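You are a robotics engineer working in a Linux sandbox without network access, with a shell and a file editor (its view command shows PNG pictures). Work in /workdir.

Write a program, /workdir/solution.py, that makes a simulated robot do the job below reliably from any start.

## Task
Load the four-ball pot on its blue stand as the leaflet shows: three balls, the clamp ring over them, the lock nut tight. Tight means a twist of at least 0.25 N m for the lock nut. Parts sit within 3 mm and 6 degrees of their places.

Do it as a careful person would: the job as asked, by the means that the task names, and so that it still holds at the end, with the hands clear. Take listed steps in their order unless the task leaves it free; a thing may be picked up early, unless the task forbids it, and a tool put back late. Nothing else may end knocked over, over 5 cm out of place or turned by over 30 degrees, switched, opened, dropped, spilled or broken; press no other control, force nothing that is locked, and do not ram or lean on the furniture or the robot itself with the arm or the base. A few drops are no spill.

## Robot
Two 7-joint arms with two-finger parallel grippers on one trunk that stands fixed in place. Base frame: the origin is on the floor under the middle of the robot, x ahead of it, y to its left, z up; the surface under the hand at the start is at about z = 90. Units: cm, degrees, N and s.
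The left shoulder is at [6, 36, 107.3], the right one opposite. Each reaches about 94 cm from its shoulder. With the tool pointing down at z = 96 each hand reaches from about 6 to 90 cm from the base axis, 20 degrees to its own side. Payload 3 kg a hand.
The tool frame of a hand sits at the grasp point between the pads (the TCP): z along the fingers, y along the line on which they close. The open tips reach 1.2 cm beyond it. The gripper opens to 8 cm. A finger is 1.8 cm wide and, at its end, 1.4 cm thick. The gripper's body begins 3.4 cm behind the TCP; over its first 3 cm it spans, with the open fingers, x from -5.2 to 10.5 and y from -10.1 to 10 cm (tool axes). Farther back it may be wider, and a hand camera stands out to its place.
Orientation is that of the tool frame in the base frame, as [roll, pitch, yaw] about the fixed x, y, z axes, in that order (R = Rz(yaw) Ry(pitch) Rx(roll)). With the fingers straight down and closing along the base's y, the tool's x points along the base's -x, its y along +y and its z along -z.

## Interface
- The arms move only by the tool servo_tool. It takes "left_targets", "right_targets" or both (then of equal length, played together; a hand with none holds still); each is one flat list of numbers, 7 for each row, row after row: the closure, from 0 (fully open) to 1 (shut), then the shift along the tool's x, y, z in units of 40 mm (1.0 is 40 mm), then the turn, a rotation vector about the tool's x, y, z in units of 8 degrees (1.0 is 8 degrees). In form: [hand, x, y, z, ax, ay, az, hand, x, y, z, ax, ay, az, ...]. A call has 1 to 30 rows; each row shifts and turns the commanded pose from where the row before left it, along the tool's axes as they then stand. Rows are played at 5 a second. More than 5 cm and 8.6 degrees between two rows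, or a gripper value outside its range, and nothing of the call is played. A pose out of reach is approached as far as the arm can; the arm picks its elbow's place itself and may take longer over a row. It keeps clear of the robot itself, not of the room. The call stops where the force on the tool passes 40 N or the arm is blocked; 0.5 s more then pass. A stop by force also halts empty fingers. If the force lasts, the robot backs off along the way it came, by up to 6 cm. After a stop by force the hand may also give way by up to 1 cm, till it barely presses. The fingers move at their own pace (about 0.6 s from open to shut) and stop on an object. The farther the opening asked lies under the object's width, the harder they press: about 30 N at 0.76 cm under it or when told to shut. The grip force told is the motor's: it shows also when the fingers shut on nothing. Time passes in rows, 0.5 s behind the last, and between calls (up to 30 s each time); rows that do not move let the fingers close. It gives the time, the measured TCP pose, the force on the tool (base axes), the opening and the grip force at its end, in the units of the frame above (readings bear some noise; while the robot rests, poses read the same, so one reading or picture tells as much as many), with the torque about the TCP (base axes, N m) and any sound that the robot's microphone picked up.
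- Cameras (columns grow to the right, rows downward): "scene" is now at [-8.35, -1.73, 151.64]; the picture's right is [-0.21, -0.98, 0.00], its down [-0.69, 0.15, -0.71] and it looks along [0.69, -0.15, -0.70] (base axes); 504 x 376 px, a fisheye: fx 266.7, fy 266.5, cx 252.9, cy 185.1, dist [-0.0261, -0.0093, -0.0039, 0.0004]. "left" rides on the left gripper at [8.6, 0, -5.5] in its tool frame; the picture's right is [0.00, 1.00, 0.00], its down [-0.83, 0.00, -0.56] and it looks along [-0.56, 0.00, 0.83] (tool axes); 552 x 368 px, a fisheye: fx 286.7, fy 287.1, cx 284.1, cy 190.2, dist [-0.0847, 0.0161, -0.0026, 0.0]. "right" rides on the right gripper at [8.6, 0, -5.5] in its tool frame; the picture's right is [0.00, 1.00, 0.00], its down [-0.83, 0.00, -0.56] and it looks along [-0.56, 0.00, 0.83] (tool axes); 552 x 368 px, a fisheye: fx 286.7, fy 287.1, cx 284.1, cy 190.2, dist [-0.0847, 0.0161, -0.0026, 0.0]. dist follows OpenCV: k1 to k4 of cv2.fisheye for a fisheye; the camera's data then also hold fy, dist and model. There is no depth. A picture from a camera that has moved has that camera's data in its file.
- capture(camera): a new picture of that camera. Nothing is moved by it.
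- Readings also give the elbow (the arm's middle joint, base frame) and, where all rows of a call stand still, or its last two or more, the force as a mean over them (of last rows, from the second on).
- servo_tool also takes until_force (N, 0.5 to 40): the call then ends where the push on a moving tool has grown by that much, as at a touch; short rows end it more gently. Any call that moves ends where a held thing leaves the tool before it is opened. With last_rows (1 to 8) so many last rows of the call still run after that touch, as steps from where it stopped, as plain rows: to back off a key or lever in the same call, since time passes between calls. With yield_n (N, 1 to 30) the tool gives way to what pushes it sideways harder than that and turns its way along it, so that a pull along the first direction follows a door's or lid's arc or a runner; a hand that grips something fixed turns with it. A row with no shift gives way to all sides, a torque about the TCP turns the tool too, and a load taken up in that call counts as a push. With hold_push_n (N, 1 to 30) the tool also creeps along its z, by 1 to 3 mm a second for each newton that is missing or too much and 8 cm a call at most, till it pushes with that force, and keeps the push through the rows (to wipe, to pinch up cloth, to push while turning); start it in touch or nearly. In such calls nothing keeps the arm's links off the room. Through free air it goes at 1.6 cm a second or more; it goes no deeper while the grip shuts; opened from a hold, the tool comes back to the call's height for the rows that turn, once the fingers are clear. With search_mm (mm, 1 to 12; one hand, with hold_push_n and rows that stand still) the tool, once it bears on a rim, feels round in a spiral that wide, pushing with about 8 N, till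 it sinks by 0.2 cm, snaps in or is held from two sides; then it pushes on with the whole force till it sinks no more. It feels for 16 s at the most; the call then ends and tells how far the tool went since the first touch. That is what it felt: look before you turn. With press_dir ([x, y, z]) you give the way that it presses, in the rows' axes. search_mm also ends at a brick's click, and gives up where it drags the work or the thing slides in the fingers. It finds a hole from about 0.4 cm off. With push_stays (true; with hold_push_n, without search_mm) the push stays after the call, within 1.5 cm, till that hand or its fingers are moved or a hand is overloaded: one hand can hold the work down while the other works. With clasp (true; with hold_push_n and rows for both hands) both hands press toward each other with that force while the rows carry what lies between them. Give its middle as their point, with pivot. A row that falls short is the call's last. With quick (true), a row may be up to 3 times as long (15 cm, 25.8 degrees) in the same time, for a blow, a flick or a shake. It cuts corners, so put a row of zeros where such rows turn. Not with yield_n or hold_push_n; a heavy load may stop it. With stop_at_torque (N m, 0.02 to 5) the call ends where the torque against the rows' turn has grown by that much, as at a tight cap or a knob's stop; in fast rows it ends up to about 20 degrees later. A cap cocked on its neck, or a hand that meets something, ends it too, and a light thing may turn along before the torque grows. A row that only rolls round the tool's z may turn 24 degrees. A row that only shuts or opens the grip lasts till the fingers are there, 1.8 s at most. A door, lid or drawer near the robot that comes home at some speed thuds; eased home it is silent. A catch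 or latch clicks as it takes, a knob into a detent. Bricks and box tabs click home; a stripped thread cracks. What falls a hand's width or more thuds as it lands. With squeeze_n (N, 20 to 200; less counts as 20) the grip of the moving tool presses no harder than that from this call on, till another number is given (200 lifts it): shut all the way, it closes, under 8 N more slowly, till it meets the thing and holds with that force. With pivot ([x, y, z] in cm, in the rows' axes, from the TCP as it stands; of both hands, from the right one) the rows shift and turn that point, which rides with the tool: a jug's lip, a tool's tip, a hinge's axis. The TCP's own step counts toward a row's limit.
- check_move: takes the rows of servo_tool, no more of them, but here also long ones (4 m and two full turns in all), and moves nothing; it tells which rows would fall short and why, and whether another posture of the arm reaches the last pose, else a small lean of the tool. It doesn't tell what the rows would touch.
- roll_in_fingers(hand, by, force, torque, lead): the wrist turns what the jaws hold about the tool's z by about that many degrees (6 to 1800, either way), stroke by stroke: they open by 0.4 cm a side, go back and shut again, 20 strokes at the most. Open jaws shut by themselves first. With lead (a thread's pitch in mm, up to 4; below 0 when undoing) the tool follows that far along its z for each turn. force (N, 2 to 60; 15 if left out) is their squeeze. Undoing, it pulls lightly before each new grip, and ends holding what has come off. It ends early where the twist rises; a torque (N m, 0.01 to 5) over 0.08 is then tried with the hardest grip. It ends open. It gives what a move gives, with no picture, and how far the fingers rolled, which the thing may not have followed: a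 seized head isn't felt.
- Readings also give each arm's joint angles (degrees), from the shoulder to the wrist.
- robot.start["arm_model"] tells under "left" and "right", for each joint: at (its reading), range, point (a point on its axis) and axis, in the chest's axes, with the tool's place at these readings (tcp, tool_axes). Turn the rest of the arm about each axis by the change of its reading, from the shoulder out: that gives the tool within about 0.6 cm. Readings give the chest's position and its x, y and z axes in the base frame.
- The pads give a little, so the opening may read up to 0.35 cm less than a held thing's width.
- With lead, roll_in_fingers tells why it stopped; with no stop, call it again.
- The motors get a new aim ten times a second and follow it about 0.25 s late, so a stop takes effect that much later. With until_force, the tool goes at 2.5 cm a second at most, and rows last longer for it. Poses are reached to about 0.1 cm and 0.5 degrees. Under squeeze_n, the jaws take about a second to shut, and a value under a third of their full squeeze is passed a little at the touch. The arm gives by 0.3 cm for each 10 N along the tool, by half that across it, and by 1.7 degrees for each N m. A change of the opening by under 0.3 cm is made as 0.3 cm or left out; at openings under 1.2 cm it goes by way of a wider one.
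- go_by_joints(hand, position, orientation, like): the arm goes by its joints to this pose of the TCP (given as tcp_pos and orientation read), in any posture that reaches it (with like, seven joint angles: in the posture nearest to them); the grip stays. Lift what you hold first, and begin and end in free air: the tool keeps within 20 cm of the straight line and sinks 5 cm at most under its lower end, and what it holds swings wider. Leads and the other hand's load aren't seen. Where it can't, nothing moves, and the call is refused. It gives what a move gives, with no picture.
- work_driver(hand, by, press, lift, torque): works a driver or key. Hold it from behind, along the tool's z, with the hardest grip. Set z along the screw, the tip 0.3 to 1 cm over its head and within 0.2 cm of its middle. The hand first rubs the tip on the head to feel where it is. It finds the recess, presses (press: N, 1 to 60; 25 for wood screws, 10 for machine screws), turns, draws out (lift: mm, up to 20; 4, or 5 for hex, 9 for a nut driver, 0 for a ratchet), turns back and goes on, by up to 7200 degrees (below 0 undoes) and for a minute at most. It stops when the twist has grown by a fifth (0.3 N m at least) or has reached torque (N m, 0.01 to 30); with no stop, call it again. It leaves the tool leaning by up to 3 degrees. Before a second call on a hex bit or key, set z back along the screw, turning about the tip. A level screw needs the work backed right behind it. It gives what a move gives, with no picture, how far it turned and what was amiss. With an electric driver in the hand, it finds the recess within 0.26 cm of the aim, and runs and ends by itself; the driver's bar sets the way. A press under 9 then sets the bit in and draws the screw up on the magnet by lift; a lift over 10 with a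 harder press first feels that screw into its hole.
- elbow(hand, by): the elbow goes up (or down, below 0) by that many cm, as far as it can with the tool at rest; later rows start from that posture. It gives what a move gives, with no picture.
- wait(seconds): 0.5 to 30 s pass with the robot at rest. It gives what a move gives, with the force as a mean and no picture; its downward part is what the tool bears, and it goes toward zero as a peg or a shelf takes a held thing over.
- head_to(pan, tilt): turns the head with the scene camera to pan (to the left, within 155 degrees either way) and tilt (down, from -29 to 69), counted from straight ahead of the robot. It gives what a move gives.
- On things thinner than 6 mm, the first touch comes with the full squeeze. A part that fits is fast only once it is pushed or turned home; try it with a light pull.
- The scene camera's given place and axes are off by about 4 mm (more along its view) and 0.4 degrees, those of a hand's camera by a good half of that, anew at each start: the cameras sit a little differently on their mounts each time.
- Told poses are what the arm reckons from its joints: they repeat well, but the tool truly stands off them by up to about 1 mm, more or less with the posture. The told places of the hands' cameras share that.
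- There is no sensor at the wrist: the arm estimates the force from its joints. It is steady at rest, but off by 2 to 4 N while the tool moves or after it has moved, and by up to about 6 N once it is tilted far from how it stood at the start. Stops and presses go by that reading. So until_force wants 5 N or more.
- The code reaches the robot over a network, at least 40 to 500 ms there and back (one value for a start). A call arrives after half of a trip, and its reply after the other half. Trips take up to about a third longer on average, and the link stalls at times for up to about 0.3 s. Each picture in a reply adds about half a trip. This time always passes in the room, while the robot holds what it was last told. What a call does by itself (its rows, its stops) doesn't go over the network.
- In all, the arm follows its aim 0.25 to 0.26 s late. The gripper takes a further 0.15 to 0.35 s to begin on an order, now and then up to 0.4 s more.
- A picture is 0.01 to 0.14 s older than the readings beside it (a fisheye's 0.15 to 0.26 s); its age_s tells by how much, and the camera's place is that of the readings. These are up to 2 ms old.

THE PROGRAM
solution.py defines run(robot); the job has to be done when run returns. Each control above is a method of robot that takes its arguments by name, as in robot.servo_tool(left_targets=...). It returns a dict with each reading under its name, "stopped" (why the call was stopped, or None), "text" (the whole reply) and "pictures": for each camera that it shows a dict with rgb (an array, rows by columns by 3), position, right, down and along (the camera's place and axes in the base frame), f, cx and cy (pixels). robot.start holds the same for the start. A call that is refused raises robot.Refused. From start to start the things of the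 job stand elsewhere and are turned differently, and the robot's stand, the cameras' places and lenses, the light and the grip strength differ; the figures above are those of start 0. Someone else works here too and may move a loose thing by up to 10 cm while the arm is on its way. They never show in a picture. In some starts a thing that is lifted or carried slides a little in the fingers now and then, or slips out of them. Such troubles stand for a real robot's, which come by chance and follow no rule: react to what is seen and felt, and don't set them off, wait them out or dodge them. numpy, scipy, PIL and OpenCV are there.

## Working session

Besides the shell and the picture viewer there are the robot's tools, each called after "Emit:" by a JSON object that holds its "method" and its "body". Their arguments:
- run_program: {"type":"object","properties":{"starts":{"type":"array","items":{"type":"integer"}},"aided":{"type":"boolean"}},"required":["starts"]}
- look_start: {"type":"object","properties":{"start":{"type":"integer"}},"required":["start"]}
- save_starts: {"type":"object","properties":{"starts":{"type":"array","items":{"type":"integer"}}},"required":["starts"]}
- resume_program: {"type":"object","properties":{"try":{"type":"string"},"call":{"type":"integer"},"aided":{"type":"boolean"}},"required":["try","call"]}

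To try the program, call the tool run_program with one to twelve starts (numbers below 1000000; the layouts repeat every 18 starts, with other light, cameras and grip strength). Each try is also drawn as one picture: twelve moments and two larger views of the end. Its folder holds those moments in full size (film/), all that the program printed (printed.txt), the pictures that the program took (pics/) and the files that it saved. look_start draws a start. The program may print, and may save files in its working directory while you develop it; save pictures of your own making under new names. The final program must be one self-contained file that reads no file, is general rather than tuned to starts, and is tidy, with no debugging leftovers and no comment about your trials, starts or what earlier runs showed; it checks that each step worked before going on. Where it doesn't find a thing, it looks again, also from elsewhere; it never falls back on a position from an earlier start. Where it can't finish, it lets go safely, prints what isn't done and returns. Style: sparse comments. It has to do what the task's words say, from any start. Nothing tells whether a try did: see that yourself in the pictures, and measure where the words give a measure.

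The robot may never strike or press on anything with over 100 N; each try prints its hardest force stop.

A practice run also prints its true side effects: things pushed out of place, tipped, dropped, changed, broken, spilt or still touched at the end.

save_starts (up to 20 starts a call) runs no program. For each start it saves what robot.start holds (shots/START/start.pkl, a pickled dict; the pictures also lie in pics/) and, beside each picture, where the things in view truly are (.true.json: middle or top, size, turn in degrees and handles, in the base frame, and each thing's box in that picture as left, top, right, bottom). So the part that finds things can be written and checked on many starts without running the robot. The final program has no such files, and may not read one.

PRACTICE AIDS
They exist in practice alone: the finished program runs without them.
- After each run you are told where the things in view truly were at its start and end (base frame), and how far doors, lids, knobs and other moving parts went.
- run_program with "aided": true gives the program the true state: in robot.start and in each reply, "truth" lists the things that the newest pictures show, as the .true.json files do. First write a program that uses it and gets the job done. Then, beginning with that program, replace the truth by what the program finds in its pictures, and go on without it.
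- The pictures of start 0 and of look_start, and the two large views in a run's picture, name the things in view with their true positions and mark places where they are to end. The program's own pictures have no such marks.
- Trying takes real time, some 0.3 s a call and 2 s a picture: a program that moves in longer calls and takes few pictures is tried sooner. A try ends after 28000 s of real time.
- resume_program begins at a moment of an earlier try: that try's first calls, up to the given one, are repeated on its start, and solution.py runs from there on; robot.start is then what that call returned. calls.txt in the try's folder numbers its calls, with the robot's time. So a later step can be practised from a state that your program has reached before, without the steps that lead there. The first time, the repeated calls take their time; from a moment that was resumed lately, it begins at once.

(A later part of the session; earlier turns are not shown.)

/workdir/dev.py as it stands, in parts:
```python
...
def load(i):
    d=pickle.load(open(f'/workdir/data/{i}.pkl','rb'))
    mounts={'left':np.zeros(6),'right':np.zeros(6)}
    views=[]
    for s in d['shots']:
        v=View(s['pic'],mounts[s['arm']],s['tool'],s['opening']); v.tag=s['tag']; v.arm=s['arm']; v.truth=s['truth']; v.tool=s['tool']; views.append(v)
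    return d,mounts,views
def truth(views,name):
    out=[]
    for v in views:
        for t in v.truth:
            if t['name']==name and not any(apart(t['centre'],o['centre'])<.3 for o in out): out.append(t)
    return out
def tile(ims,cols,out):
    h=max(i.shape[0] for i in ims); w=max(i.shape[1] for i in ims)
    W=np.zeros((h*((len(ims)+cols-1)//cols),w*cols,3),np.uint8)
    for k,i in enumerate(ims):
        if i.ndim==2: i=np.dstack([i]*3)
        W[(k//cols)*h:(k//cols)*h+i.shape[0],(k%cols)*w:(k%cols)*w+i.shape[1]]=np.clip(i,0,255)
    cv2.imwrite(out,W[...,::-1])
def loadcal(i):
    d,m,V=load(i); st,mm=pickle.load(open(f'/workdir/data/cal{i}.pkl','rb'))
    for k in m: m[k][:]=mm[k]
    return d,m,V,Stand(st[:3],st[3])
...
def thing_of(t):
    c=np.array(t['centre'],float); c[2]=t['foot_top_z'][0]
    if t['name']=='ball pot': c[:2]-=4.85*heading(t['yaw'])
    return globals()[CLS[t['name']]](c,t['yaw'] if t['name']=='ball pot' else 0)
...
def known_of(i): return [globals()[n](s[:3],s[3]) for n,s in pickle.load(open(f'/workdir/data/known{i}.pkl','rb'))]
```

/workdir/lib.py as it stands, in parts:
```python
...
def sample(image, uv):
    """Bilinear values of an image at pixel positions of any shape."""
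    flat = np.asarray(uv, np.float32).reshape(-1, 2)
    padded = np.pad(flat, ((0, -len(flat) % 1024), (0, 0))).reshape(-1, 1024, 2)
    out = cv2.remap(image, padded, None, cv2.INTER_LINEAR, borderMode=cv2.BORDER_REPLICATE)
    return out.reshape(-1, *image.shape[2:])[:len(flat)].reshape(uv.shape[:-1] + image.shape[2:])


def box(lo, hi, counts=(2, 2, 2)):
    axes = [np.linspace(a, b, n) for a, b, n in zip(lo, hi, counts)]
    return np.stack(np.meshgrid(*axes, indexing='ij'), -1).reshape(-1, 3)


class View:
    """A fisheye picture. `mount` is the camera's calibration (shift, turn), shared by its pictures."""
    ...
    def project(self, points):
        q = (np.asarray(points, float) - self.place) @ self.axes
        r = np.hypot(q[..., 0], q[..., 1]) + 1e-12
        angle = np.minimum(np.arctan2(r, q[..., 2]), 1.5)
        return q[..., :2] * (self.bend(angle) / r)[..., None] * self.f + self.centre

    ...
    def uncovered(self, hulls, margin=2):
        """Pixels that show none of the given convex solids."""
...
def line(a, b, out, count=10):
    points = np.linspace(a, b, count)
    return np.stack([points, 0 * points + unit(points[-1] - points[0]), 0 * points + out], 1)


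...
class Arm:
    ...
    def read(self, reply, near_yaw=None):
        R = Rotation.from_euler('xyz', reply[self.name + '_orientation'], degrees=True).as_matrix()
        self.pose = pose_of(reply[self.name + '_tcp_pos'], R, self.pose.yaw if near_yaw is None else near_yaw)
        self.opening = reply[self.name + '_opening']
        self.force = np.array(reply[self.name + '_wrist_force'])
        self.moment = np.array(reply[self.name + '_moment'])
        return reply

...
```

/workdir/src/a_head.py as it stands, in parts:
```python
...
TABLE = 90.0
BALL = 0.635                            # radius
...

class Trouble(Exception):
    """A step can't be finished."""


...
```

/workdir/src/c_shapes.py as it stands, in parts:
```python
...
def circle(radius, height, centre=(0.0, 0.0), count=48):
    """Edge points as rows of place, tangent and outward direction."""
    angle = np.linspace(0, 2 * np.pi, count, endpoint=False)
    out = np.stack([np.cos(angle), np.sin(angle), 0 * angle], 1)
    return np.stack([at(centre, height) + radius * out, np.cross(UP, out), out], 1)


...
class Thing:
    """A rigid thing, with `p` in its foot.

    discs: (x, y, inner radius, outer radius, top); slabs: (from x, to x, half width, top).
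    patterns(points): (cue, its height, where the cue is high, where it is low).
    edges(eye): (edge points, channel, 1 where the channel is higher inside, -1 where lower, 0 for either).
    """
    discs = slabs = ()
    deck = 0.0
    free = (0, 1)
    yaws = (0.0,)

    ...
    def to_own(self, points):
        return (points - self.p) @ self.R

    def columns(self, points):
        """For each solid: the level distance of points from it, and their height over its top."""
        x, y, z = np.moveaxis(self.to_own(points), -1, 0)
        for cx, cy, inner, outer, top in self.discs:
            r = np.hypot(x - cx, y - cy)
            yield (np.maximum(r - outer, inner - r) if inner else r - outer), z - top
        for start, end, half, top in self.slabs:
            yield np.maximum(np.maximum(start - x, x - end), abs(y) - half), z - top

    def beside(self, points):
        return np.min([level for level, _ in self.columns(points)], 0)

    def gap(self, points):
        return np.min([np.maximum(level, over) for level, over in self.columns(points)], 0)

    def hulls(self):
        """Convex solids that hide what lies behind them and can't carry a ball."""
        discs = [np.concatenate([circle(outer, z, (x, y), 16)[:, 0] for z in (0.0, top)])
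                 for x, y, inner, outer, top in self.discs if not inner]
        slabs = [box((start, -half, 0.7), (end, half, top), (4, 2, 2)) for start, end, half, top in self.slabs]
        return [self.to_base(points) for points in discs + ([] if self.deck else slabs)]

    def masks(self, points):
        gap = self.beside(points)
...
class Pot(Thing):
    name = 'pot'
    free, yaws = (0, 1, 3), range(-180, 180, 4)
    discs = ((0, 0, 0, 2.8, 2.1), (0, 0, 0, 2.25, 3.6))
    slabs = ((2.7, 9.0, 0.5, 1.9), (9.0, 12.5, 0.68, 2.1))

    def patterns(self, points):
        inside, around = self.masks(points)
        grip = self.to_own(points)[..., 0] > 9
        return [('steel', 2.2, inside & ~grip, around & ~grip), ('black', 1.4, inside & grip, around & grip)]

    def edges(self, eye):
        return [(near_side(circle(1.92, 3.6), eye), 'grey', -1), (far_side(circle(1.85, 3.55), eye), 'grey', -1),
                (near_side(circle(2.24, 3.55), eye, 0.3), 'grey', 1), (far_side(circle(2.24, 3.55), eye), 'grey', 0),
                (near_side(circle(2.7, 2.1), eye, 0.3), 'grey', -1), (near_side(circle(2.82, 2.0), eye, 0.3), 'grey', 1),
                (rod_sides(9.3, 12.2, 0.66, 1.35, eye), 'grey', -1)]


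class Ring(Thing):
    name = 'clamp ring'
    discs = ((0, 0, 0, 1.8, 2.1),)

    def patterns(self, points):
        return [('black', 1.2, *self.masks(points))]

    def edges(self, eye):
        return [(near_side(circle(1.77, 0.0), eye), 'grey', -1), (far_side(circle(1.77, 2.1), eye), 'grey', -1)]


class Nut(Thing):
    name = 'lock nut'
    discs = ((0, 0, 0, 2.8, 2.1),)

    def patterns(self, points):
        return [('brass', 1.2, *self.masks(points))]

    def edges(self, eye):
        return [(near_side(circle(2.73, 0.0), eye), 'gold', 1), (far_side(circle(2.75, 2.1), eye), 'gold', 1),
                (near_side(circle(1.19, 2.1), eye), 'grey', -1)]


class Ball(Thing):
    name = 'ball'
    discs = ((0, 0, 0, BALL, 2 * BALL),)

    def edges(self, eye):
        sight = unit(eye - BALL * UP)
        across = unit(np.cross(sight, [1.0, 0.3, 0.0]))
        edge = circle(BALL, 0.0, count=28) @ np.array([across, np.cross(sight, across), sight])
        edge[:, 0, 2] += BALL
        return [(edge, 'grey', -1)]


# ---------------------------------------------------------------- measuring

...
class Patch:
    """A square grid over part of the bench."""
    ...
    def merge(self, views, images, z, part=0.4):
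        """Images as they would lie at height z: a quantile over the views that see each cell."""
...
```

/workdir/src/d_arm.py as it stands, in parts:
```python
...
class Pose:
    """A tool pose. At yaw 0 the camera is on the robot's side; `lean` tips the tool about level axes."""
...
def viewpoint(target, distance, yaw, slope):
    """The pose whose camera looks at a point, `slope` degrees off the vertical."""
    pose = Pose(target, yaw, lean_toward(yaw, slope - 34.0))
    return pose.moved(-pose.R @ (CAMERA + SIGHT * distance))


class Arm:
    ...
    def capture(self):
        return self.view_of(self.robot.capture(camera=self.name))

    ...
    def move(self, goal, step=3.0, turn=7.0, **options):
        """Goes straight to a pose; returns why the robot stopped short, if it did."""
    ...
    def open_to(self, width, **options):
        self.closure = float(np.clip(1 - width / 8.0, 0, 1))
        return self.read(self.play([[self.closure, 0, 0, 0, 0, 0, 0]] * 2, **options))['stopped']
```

View /workdir/v/a.png

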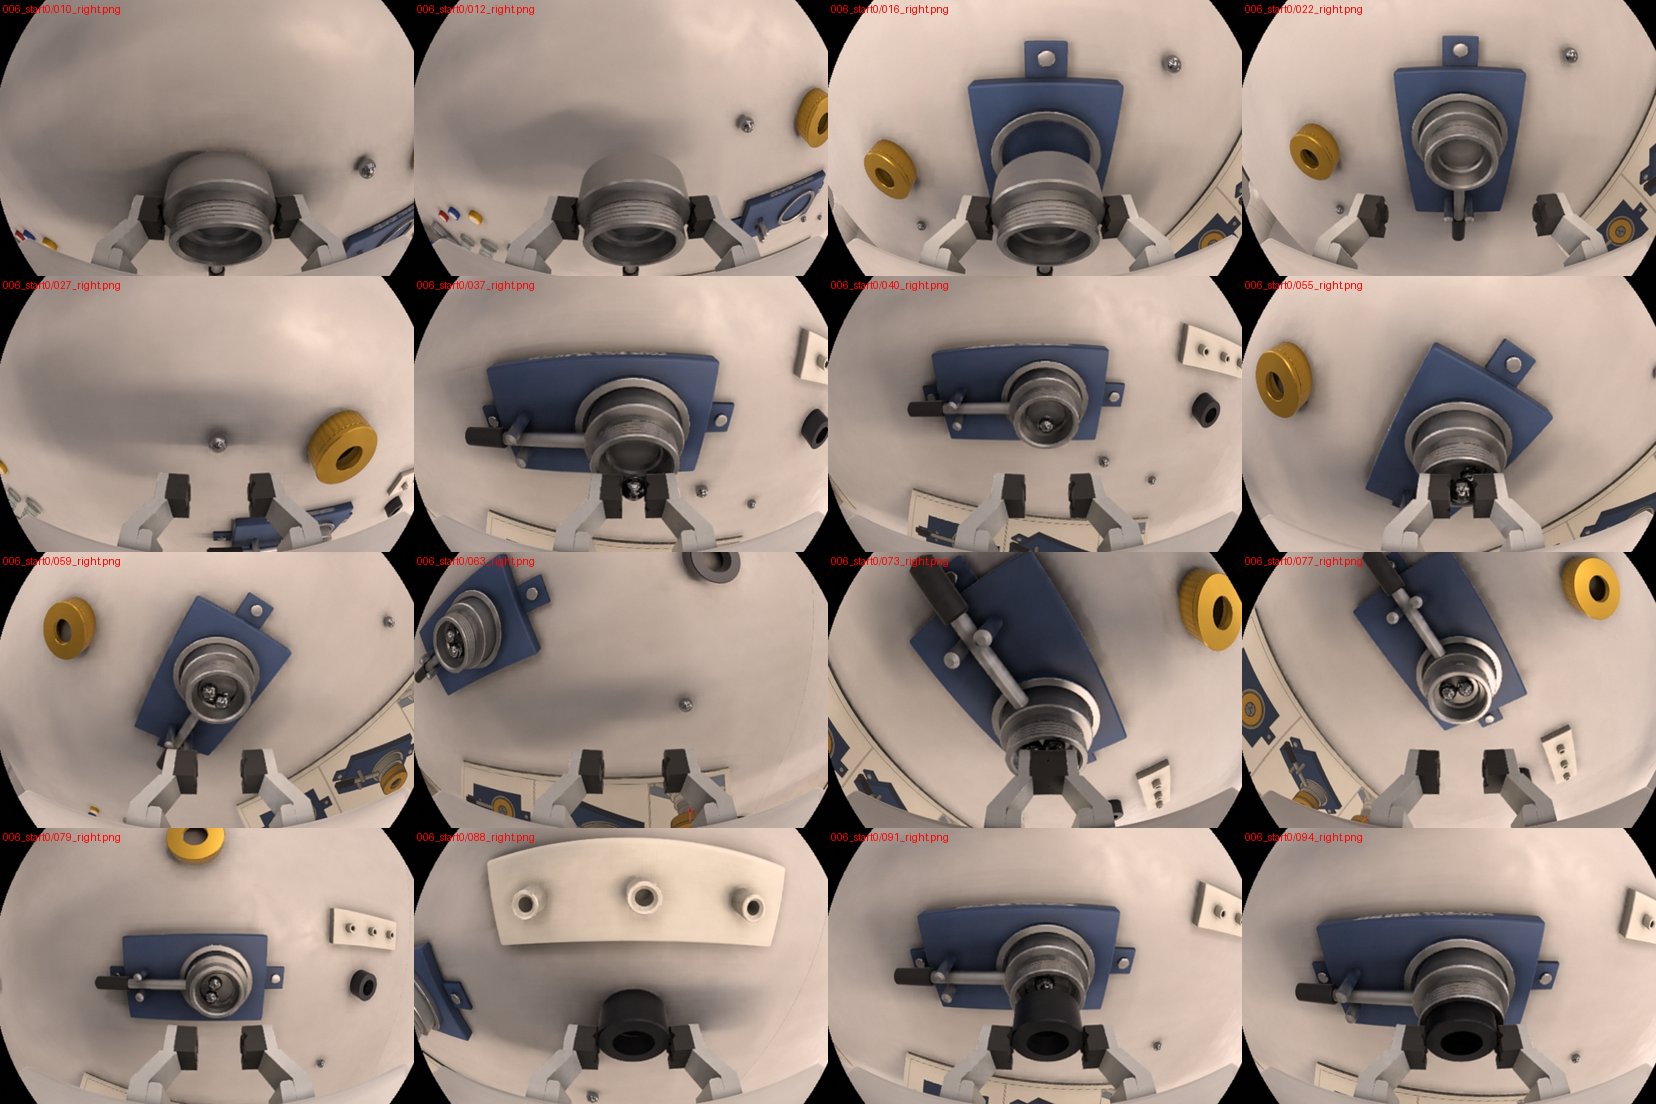

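```bash
cd /workdir; cat > src/x_main.txt <<'E'
import pickle
def run(robot):
    L,R=Arm(robot,'left'),Arm(robot,'right'); out=[]
    L.move(Pose([50,22,112],0),step=4.5)
    p=viewpoint(np.array([50,22,115.]),30,90,88)
    R.move(Pose([50,-15,125],90),step=4.5); print(R.move(p,step=4.5),R.pose.p,p.p)
    for yaw in (0,-90,-180):
        L.move(Pose([50,22,112],yaw),turn=8)
        for w in (8,5.5,3,1.2):
            L.open_to(w); robot.wait(seconds=.6); o=robot.capture(camera='right')
            out.append((o['pictures']['right'],(R.pose.p,R.pose.R),(L.pose.p,L.pose.R),w,yaw))
    pickle.dump(out,open('grip.pkl','wb'))
E
cat src/a_head.py src/b_view.py src/d_arm.py src/x_main.txt > solution.py
```

```text
(no output)
```

Emit:
{"method": "run_program", "body": {"starts": [0]}}

```text
start 0: the program ran to its end; ended at 54 s after 42 calls; force stops 0; side effects: none; picture: runs/012_start0/film.png
truly, at the start (base frame, cm): ball pot middle [54.4, -27.5, 91.8], turned -13.0 degrees; test ball middle [77.6, 9.0, 90.6], turned 80.0 degrees; test ball middle [73.1, 0.7, 90.6], turned 94.0 degrees; test ball middle [50.0, -17.4, 90.6], turned -1.0 degrees; clamp ring middle [65.9, 12.8, 91.0], turned 10.0 degrees; lock nut middle [50.7, -8.0, 91.0], turned 78.0 degrees; filter funnel middle [66.8, -49.5, 93.7], turned -90.0 degrees; ball rest middle [59.0, 13.0, 91.0], turned -90.0 degrees; yellow membrane cassette middle [57.6, -51.5, 90.5], turned -90.0 degrees; filter funnel middle [66.4, -57.0, 93.7], turned -90.0 degrees; blue membrane cassette middle [57.0, -58.0, 90.5], turned -90.0 degrees; filter funnel middle [66.0, -64.5, 93.7], turned -90.0 degrees; red membrane cassette middle [58.2, -64.5, 90.5], turned -90.0 degrees
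truly, at the end (base frame, cm): ball pot middle [54.4, -27.5, 91.8], turned -13.0 degrees; test ball middle [77.6, 9.0, 90.6], turned 80.0 degrees; test ball middle [50.0, -17.4, 90.6], turned -1.0 degrees; clamp ring middle [65.9, 12.8, 91.0], turned 10.0 degrees; lock nut middle [50.7, -8.0, 91.0], turned 78.0 degrees; ball rest middle [59.0, 13.0, 91.0], turned -90.0 degrees
None [ 50.09   1.51 119.66] [ 50.           1.52277565 119.66765285]
```

```bash
cd /workdir; cat > t9.py <<'E'
from dev import *
G=pickle.load(open('runs/012_start0/grip.pkl','rb')); _,m=pickle.load(open('data/cal0.pkl','rb'))
ims=[]
for k,ax,off in ((2,0,0),(10,0,0),(4,1,0),(5,1,0),(6,1,0),(7,1,0)):
    pic,tool,(p,R),w,yaw=G[k]; v=View(pic,m['right'],tool,8)
    a,z=np.meshgrid(np.arange(-13,13,.05),np.arange(-18,3,.05)); q=np.zeros(a.shape+(3,)); q[...,ax]=a; q[...,2]=z
    im=sample(v.rgb,v.project(p+q@R.T)).copy()
    for t in range(-12,13,2): cv2.line(im,(int((t+13)/.05),0),(int((t+13)/.05),420),(255,0,0) if t else (0,255,0),1) if t%4==0 else None; cv2.putText(im,str(t),(int((t+13)/.05)-8,415),0,.4,(255,255,0))
    for t in range(-16,3,2): cv2.line(im,(0,int((t+18)/.05)),(520,int((t+18)/.05)),(255,0,0) if t else (0,255,0),1) if t%4==0 else None; cv2.putText(im,str(t),(0,int((t+18)/.05)),0,.4,(255,255,0))
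    ims.append(im)
tile(ims,3,'v/a.png')
E
python3 t9.py
```

```text
(no output)
```

View /workdir/v/a.png

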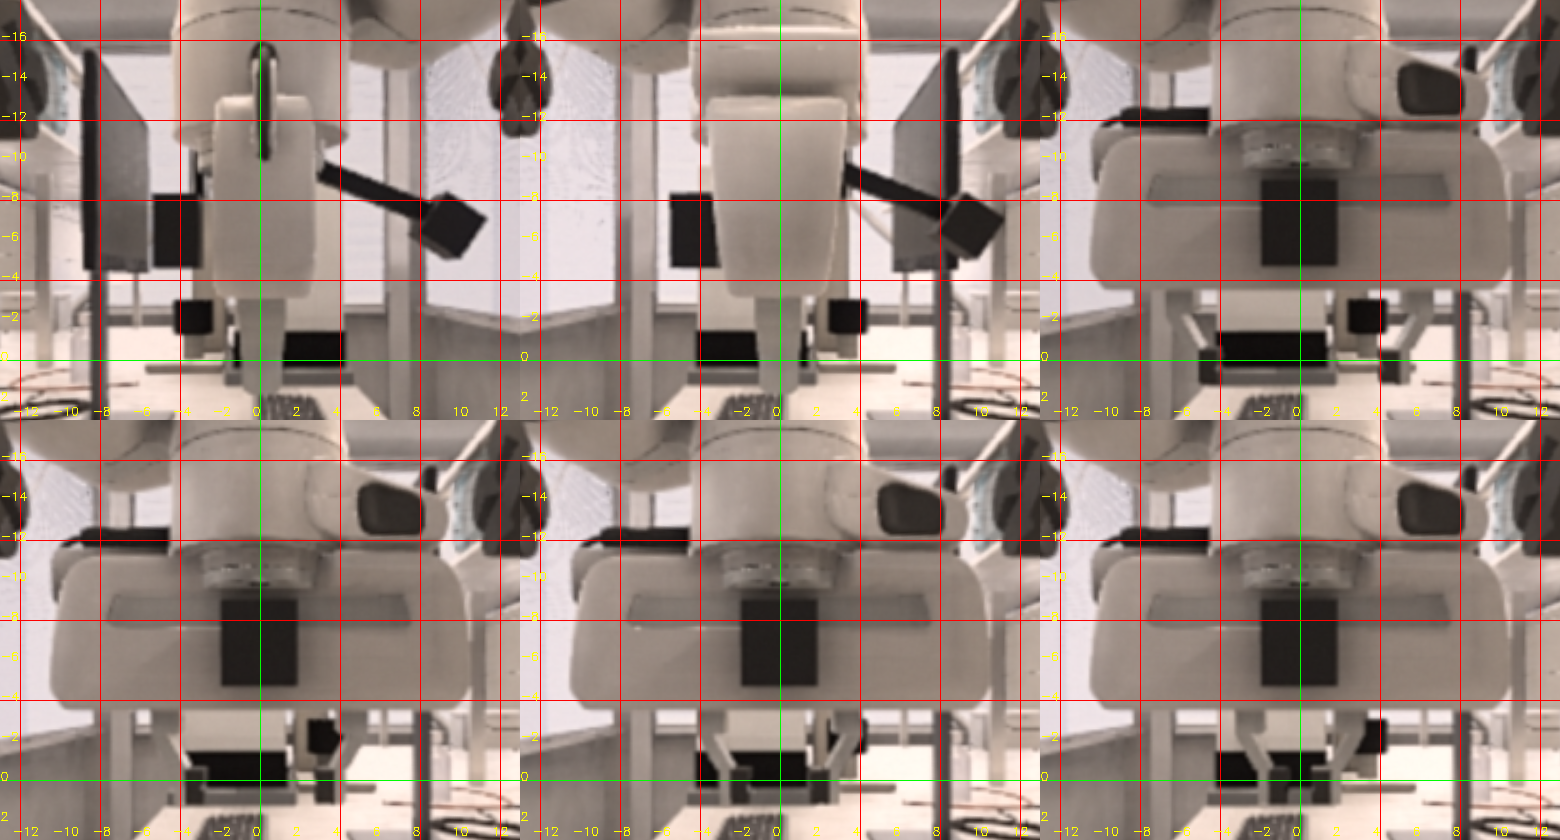

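```bash
cd /workdir; python3 - <<'E'
s=open('src/a_head.py').read()
s=s.replace('''class Trouble(Exception):
    """A step can't be finished."""
''','''class Mishap(Exception):
    """A step went wrong; it may work after a new look."""
''')
open('src/a_head.py','w').write(s)

s=open('src/c_shapes.py').read()
a=s.index("    def columns(self"); b=s.index("    def hulls(self):")
s=s[:a]+'''    def columns(self, points):
        """For each solid: the level distance of points from it, their height over its top, and that top."""
        x, y, z = np.moveaxis(self.to_own(points), -1, 0)
        for cx, cy, inner, outer, top in self.discs:
            r = np.hypot(x - cx, y - cy)
            yield (np.maximum(r - outer, inner - r) if inner else r - outer), z - top, top
        for start, end, half, top in self.slabs:
            yield np.maximum(np.maximum(start - x, x - end), abs(y) - half), z - top, top

    def beside(self, points):
        return np.min([level for level, _, _ in self.columns(points)], 0)

    def gap(self, points, floor=0.0):
        """The distance of points from those solids that rise above the floor."""
        return np.min([np.maximum(level, over) + 99.0 * (self.p[2] + top < floor + 0.05)
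                       for level, over, top in self.columns(points)], 0)

    def underside(self):
        discs = [circle(r, 0.0, (x, y), 16)[:, 0] for x, y, _, outer, _ in self.discs[:1] for r in (outer, outer / 2)]
        slabs = [box((start, -half, 0.7), (end, half, 0.7), (9, 2, 1)) for start, end, half, _ in self.slabs]
        return np.concatenate(discs + slabs)

'''+s[b:]
s=s.replace('''    def gap(self, points):
        x, y, z =''','''    def gap(self, points, floor=0.0):
        x, y, z =''')
s=s.replace("    name = 'pot'\n","    name, width, hold = 'pot', 5.6, 2.2\n")
s=s.replace("    name = 'clamp ring'\n","    name, width, hold = 'clamp ring', 3.6, 2.55\n")
s=s.replace("    name = 'lock nut'\n","    name, width, hold = 'lock nut', 5.6, 1.6\n")
a=s.index("class Ball(Thing)"); b=s.index("# ---------------------------------------------------------------- measuring")
s=s[:a]+'''class Ball(Thing):
    name, width = 'ball', 2 * BALL
    discs = ((0, 0, 0, BALL, 2 * BALL),)


'''+s[b:]
s=s.replace('''    discs: (x, y,''','''    width: between the jaws; hold: the TCP's height over the foot; deck: the height of a flat top.
    discs: (x, y,''')
s+='''

class Clutter:
    """Whatever else stands on the bench, taken as low or tall blocks."""

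    def __init__(self, views, patch, things):
        hulls = [hull for thing in things for hull in thing.hulls()]
        busy = [np.where(view.uncovered(hulls, 4), view.cues['busy'], np.nan) for view in views]
        mask = np.all([thing.beside(patch.level(TABLE)) > 1.5 for thing in things], 0)
        self.patch, self.blocks = patch, []
        for z, top in ((0.7, 3.0), (4.5, 9.0)):
            mask = ndimage.binary_dilation(mask, iterations=4) if self.blocks else mask
            mask &= patch.merge(views, busy, TABLE + z, 0.2) > 0.4
            mask = ndimage.binary_opening(ndimage.binary_closing(mask, iterations=2), iterations=3)
            distance = ndimage.distance_transform_edt(~mask) * patch.step if mask.any() else 99.0 + mask
            self.blocks.append((distance - 0.5, TABLE + top))

    def gap(self, points, floor=0.0):
        cell = np.clip((points[..., :2] - self.patch.lo) / self.patch.step, 0, np.array(self.patch.xy.shape[:2]) - 1)
        i, j = np.moveaxis(cell.astype(int), -1, 0)
        return np.min([np.maximum(distance[i, j], points[..., 2] - top) for distance, top in self.blocks], 0)
'''
open('src/c_shapes.py','w').write(s)
E
cat > t10.py <<'E'
from dev import *
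P=Patch((34,-62),(100,62),.25); ims=[]
for i in range(18):
    d,m,V,st=loadcal(i); S=[v for v in V if v.tag in('survey','cal')]; K=known_of(i)
    B=[thing_of(t) for t in truth(S,'test ball')]
    c=Clutter(S,P,K+B); g=P.merge(S,[v.grey for v in S],90.5)*170; im=np.dstack([g]*3)
    im[...,0][c.blocks[0][0]<0]=255; im[...,2][c.blocks[1][0]<0]=255
    ims.append(cv2.resize(im[::-1,::-1],None,fx=.8,fy=.8))
tile(ims,4,'v/a.png')
E
python3 t10.py
```

```text
(no output)
```

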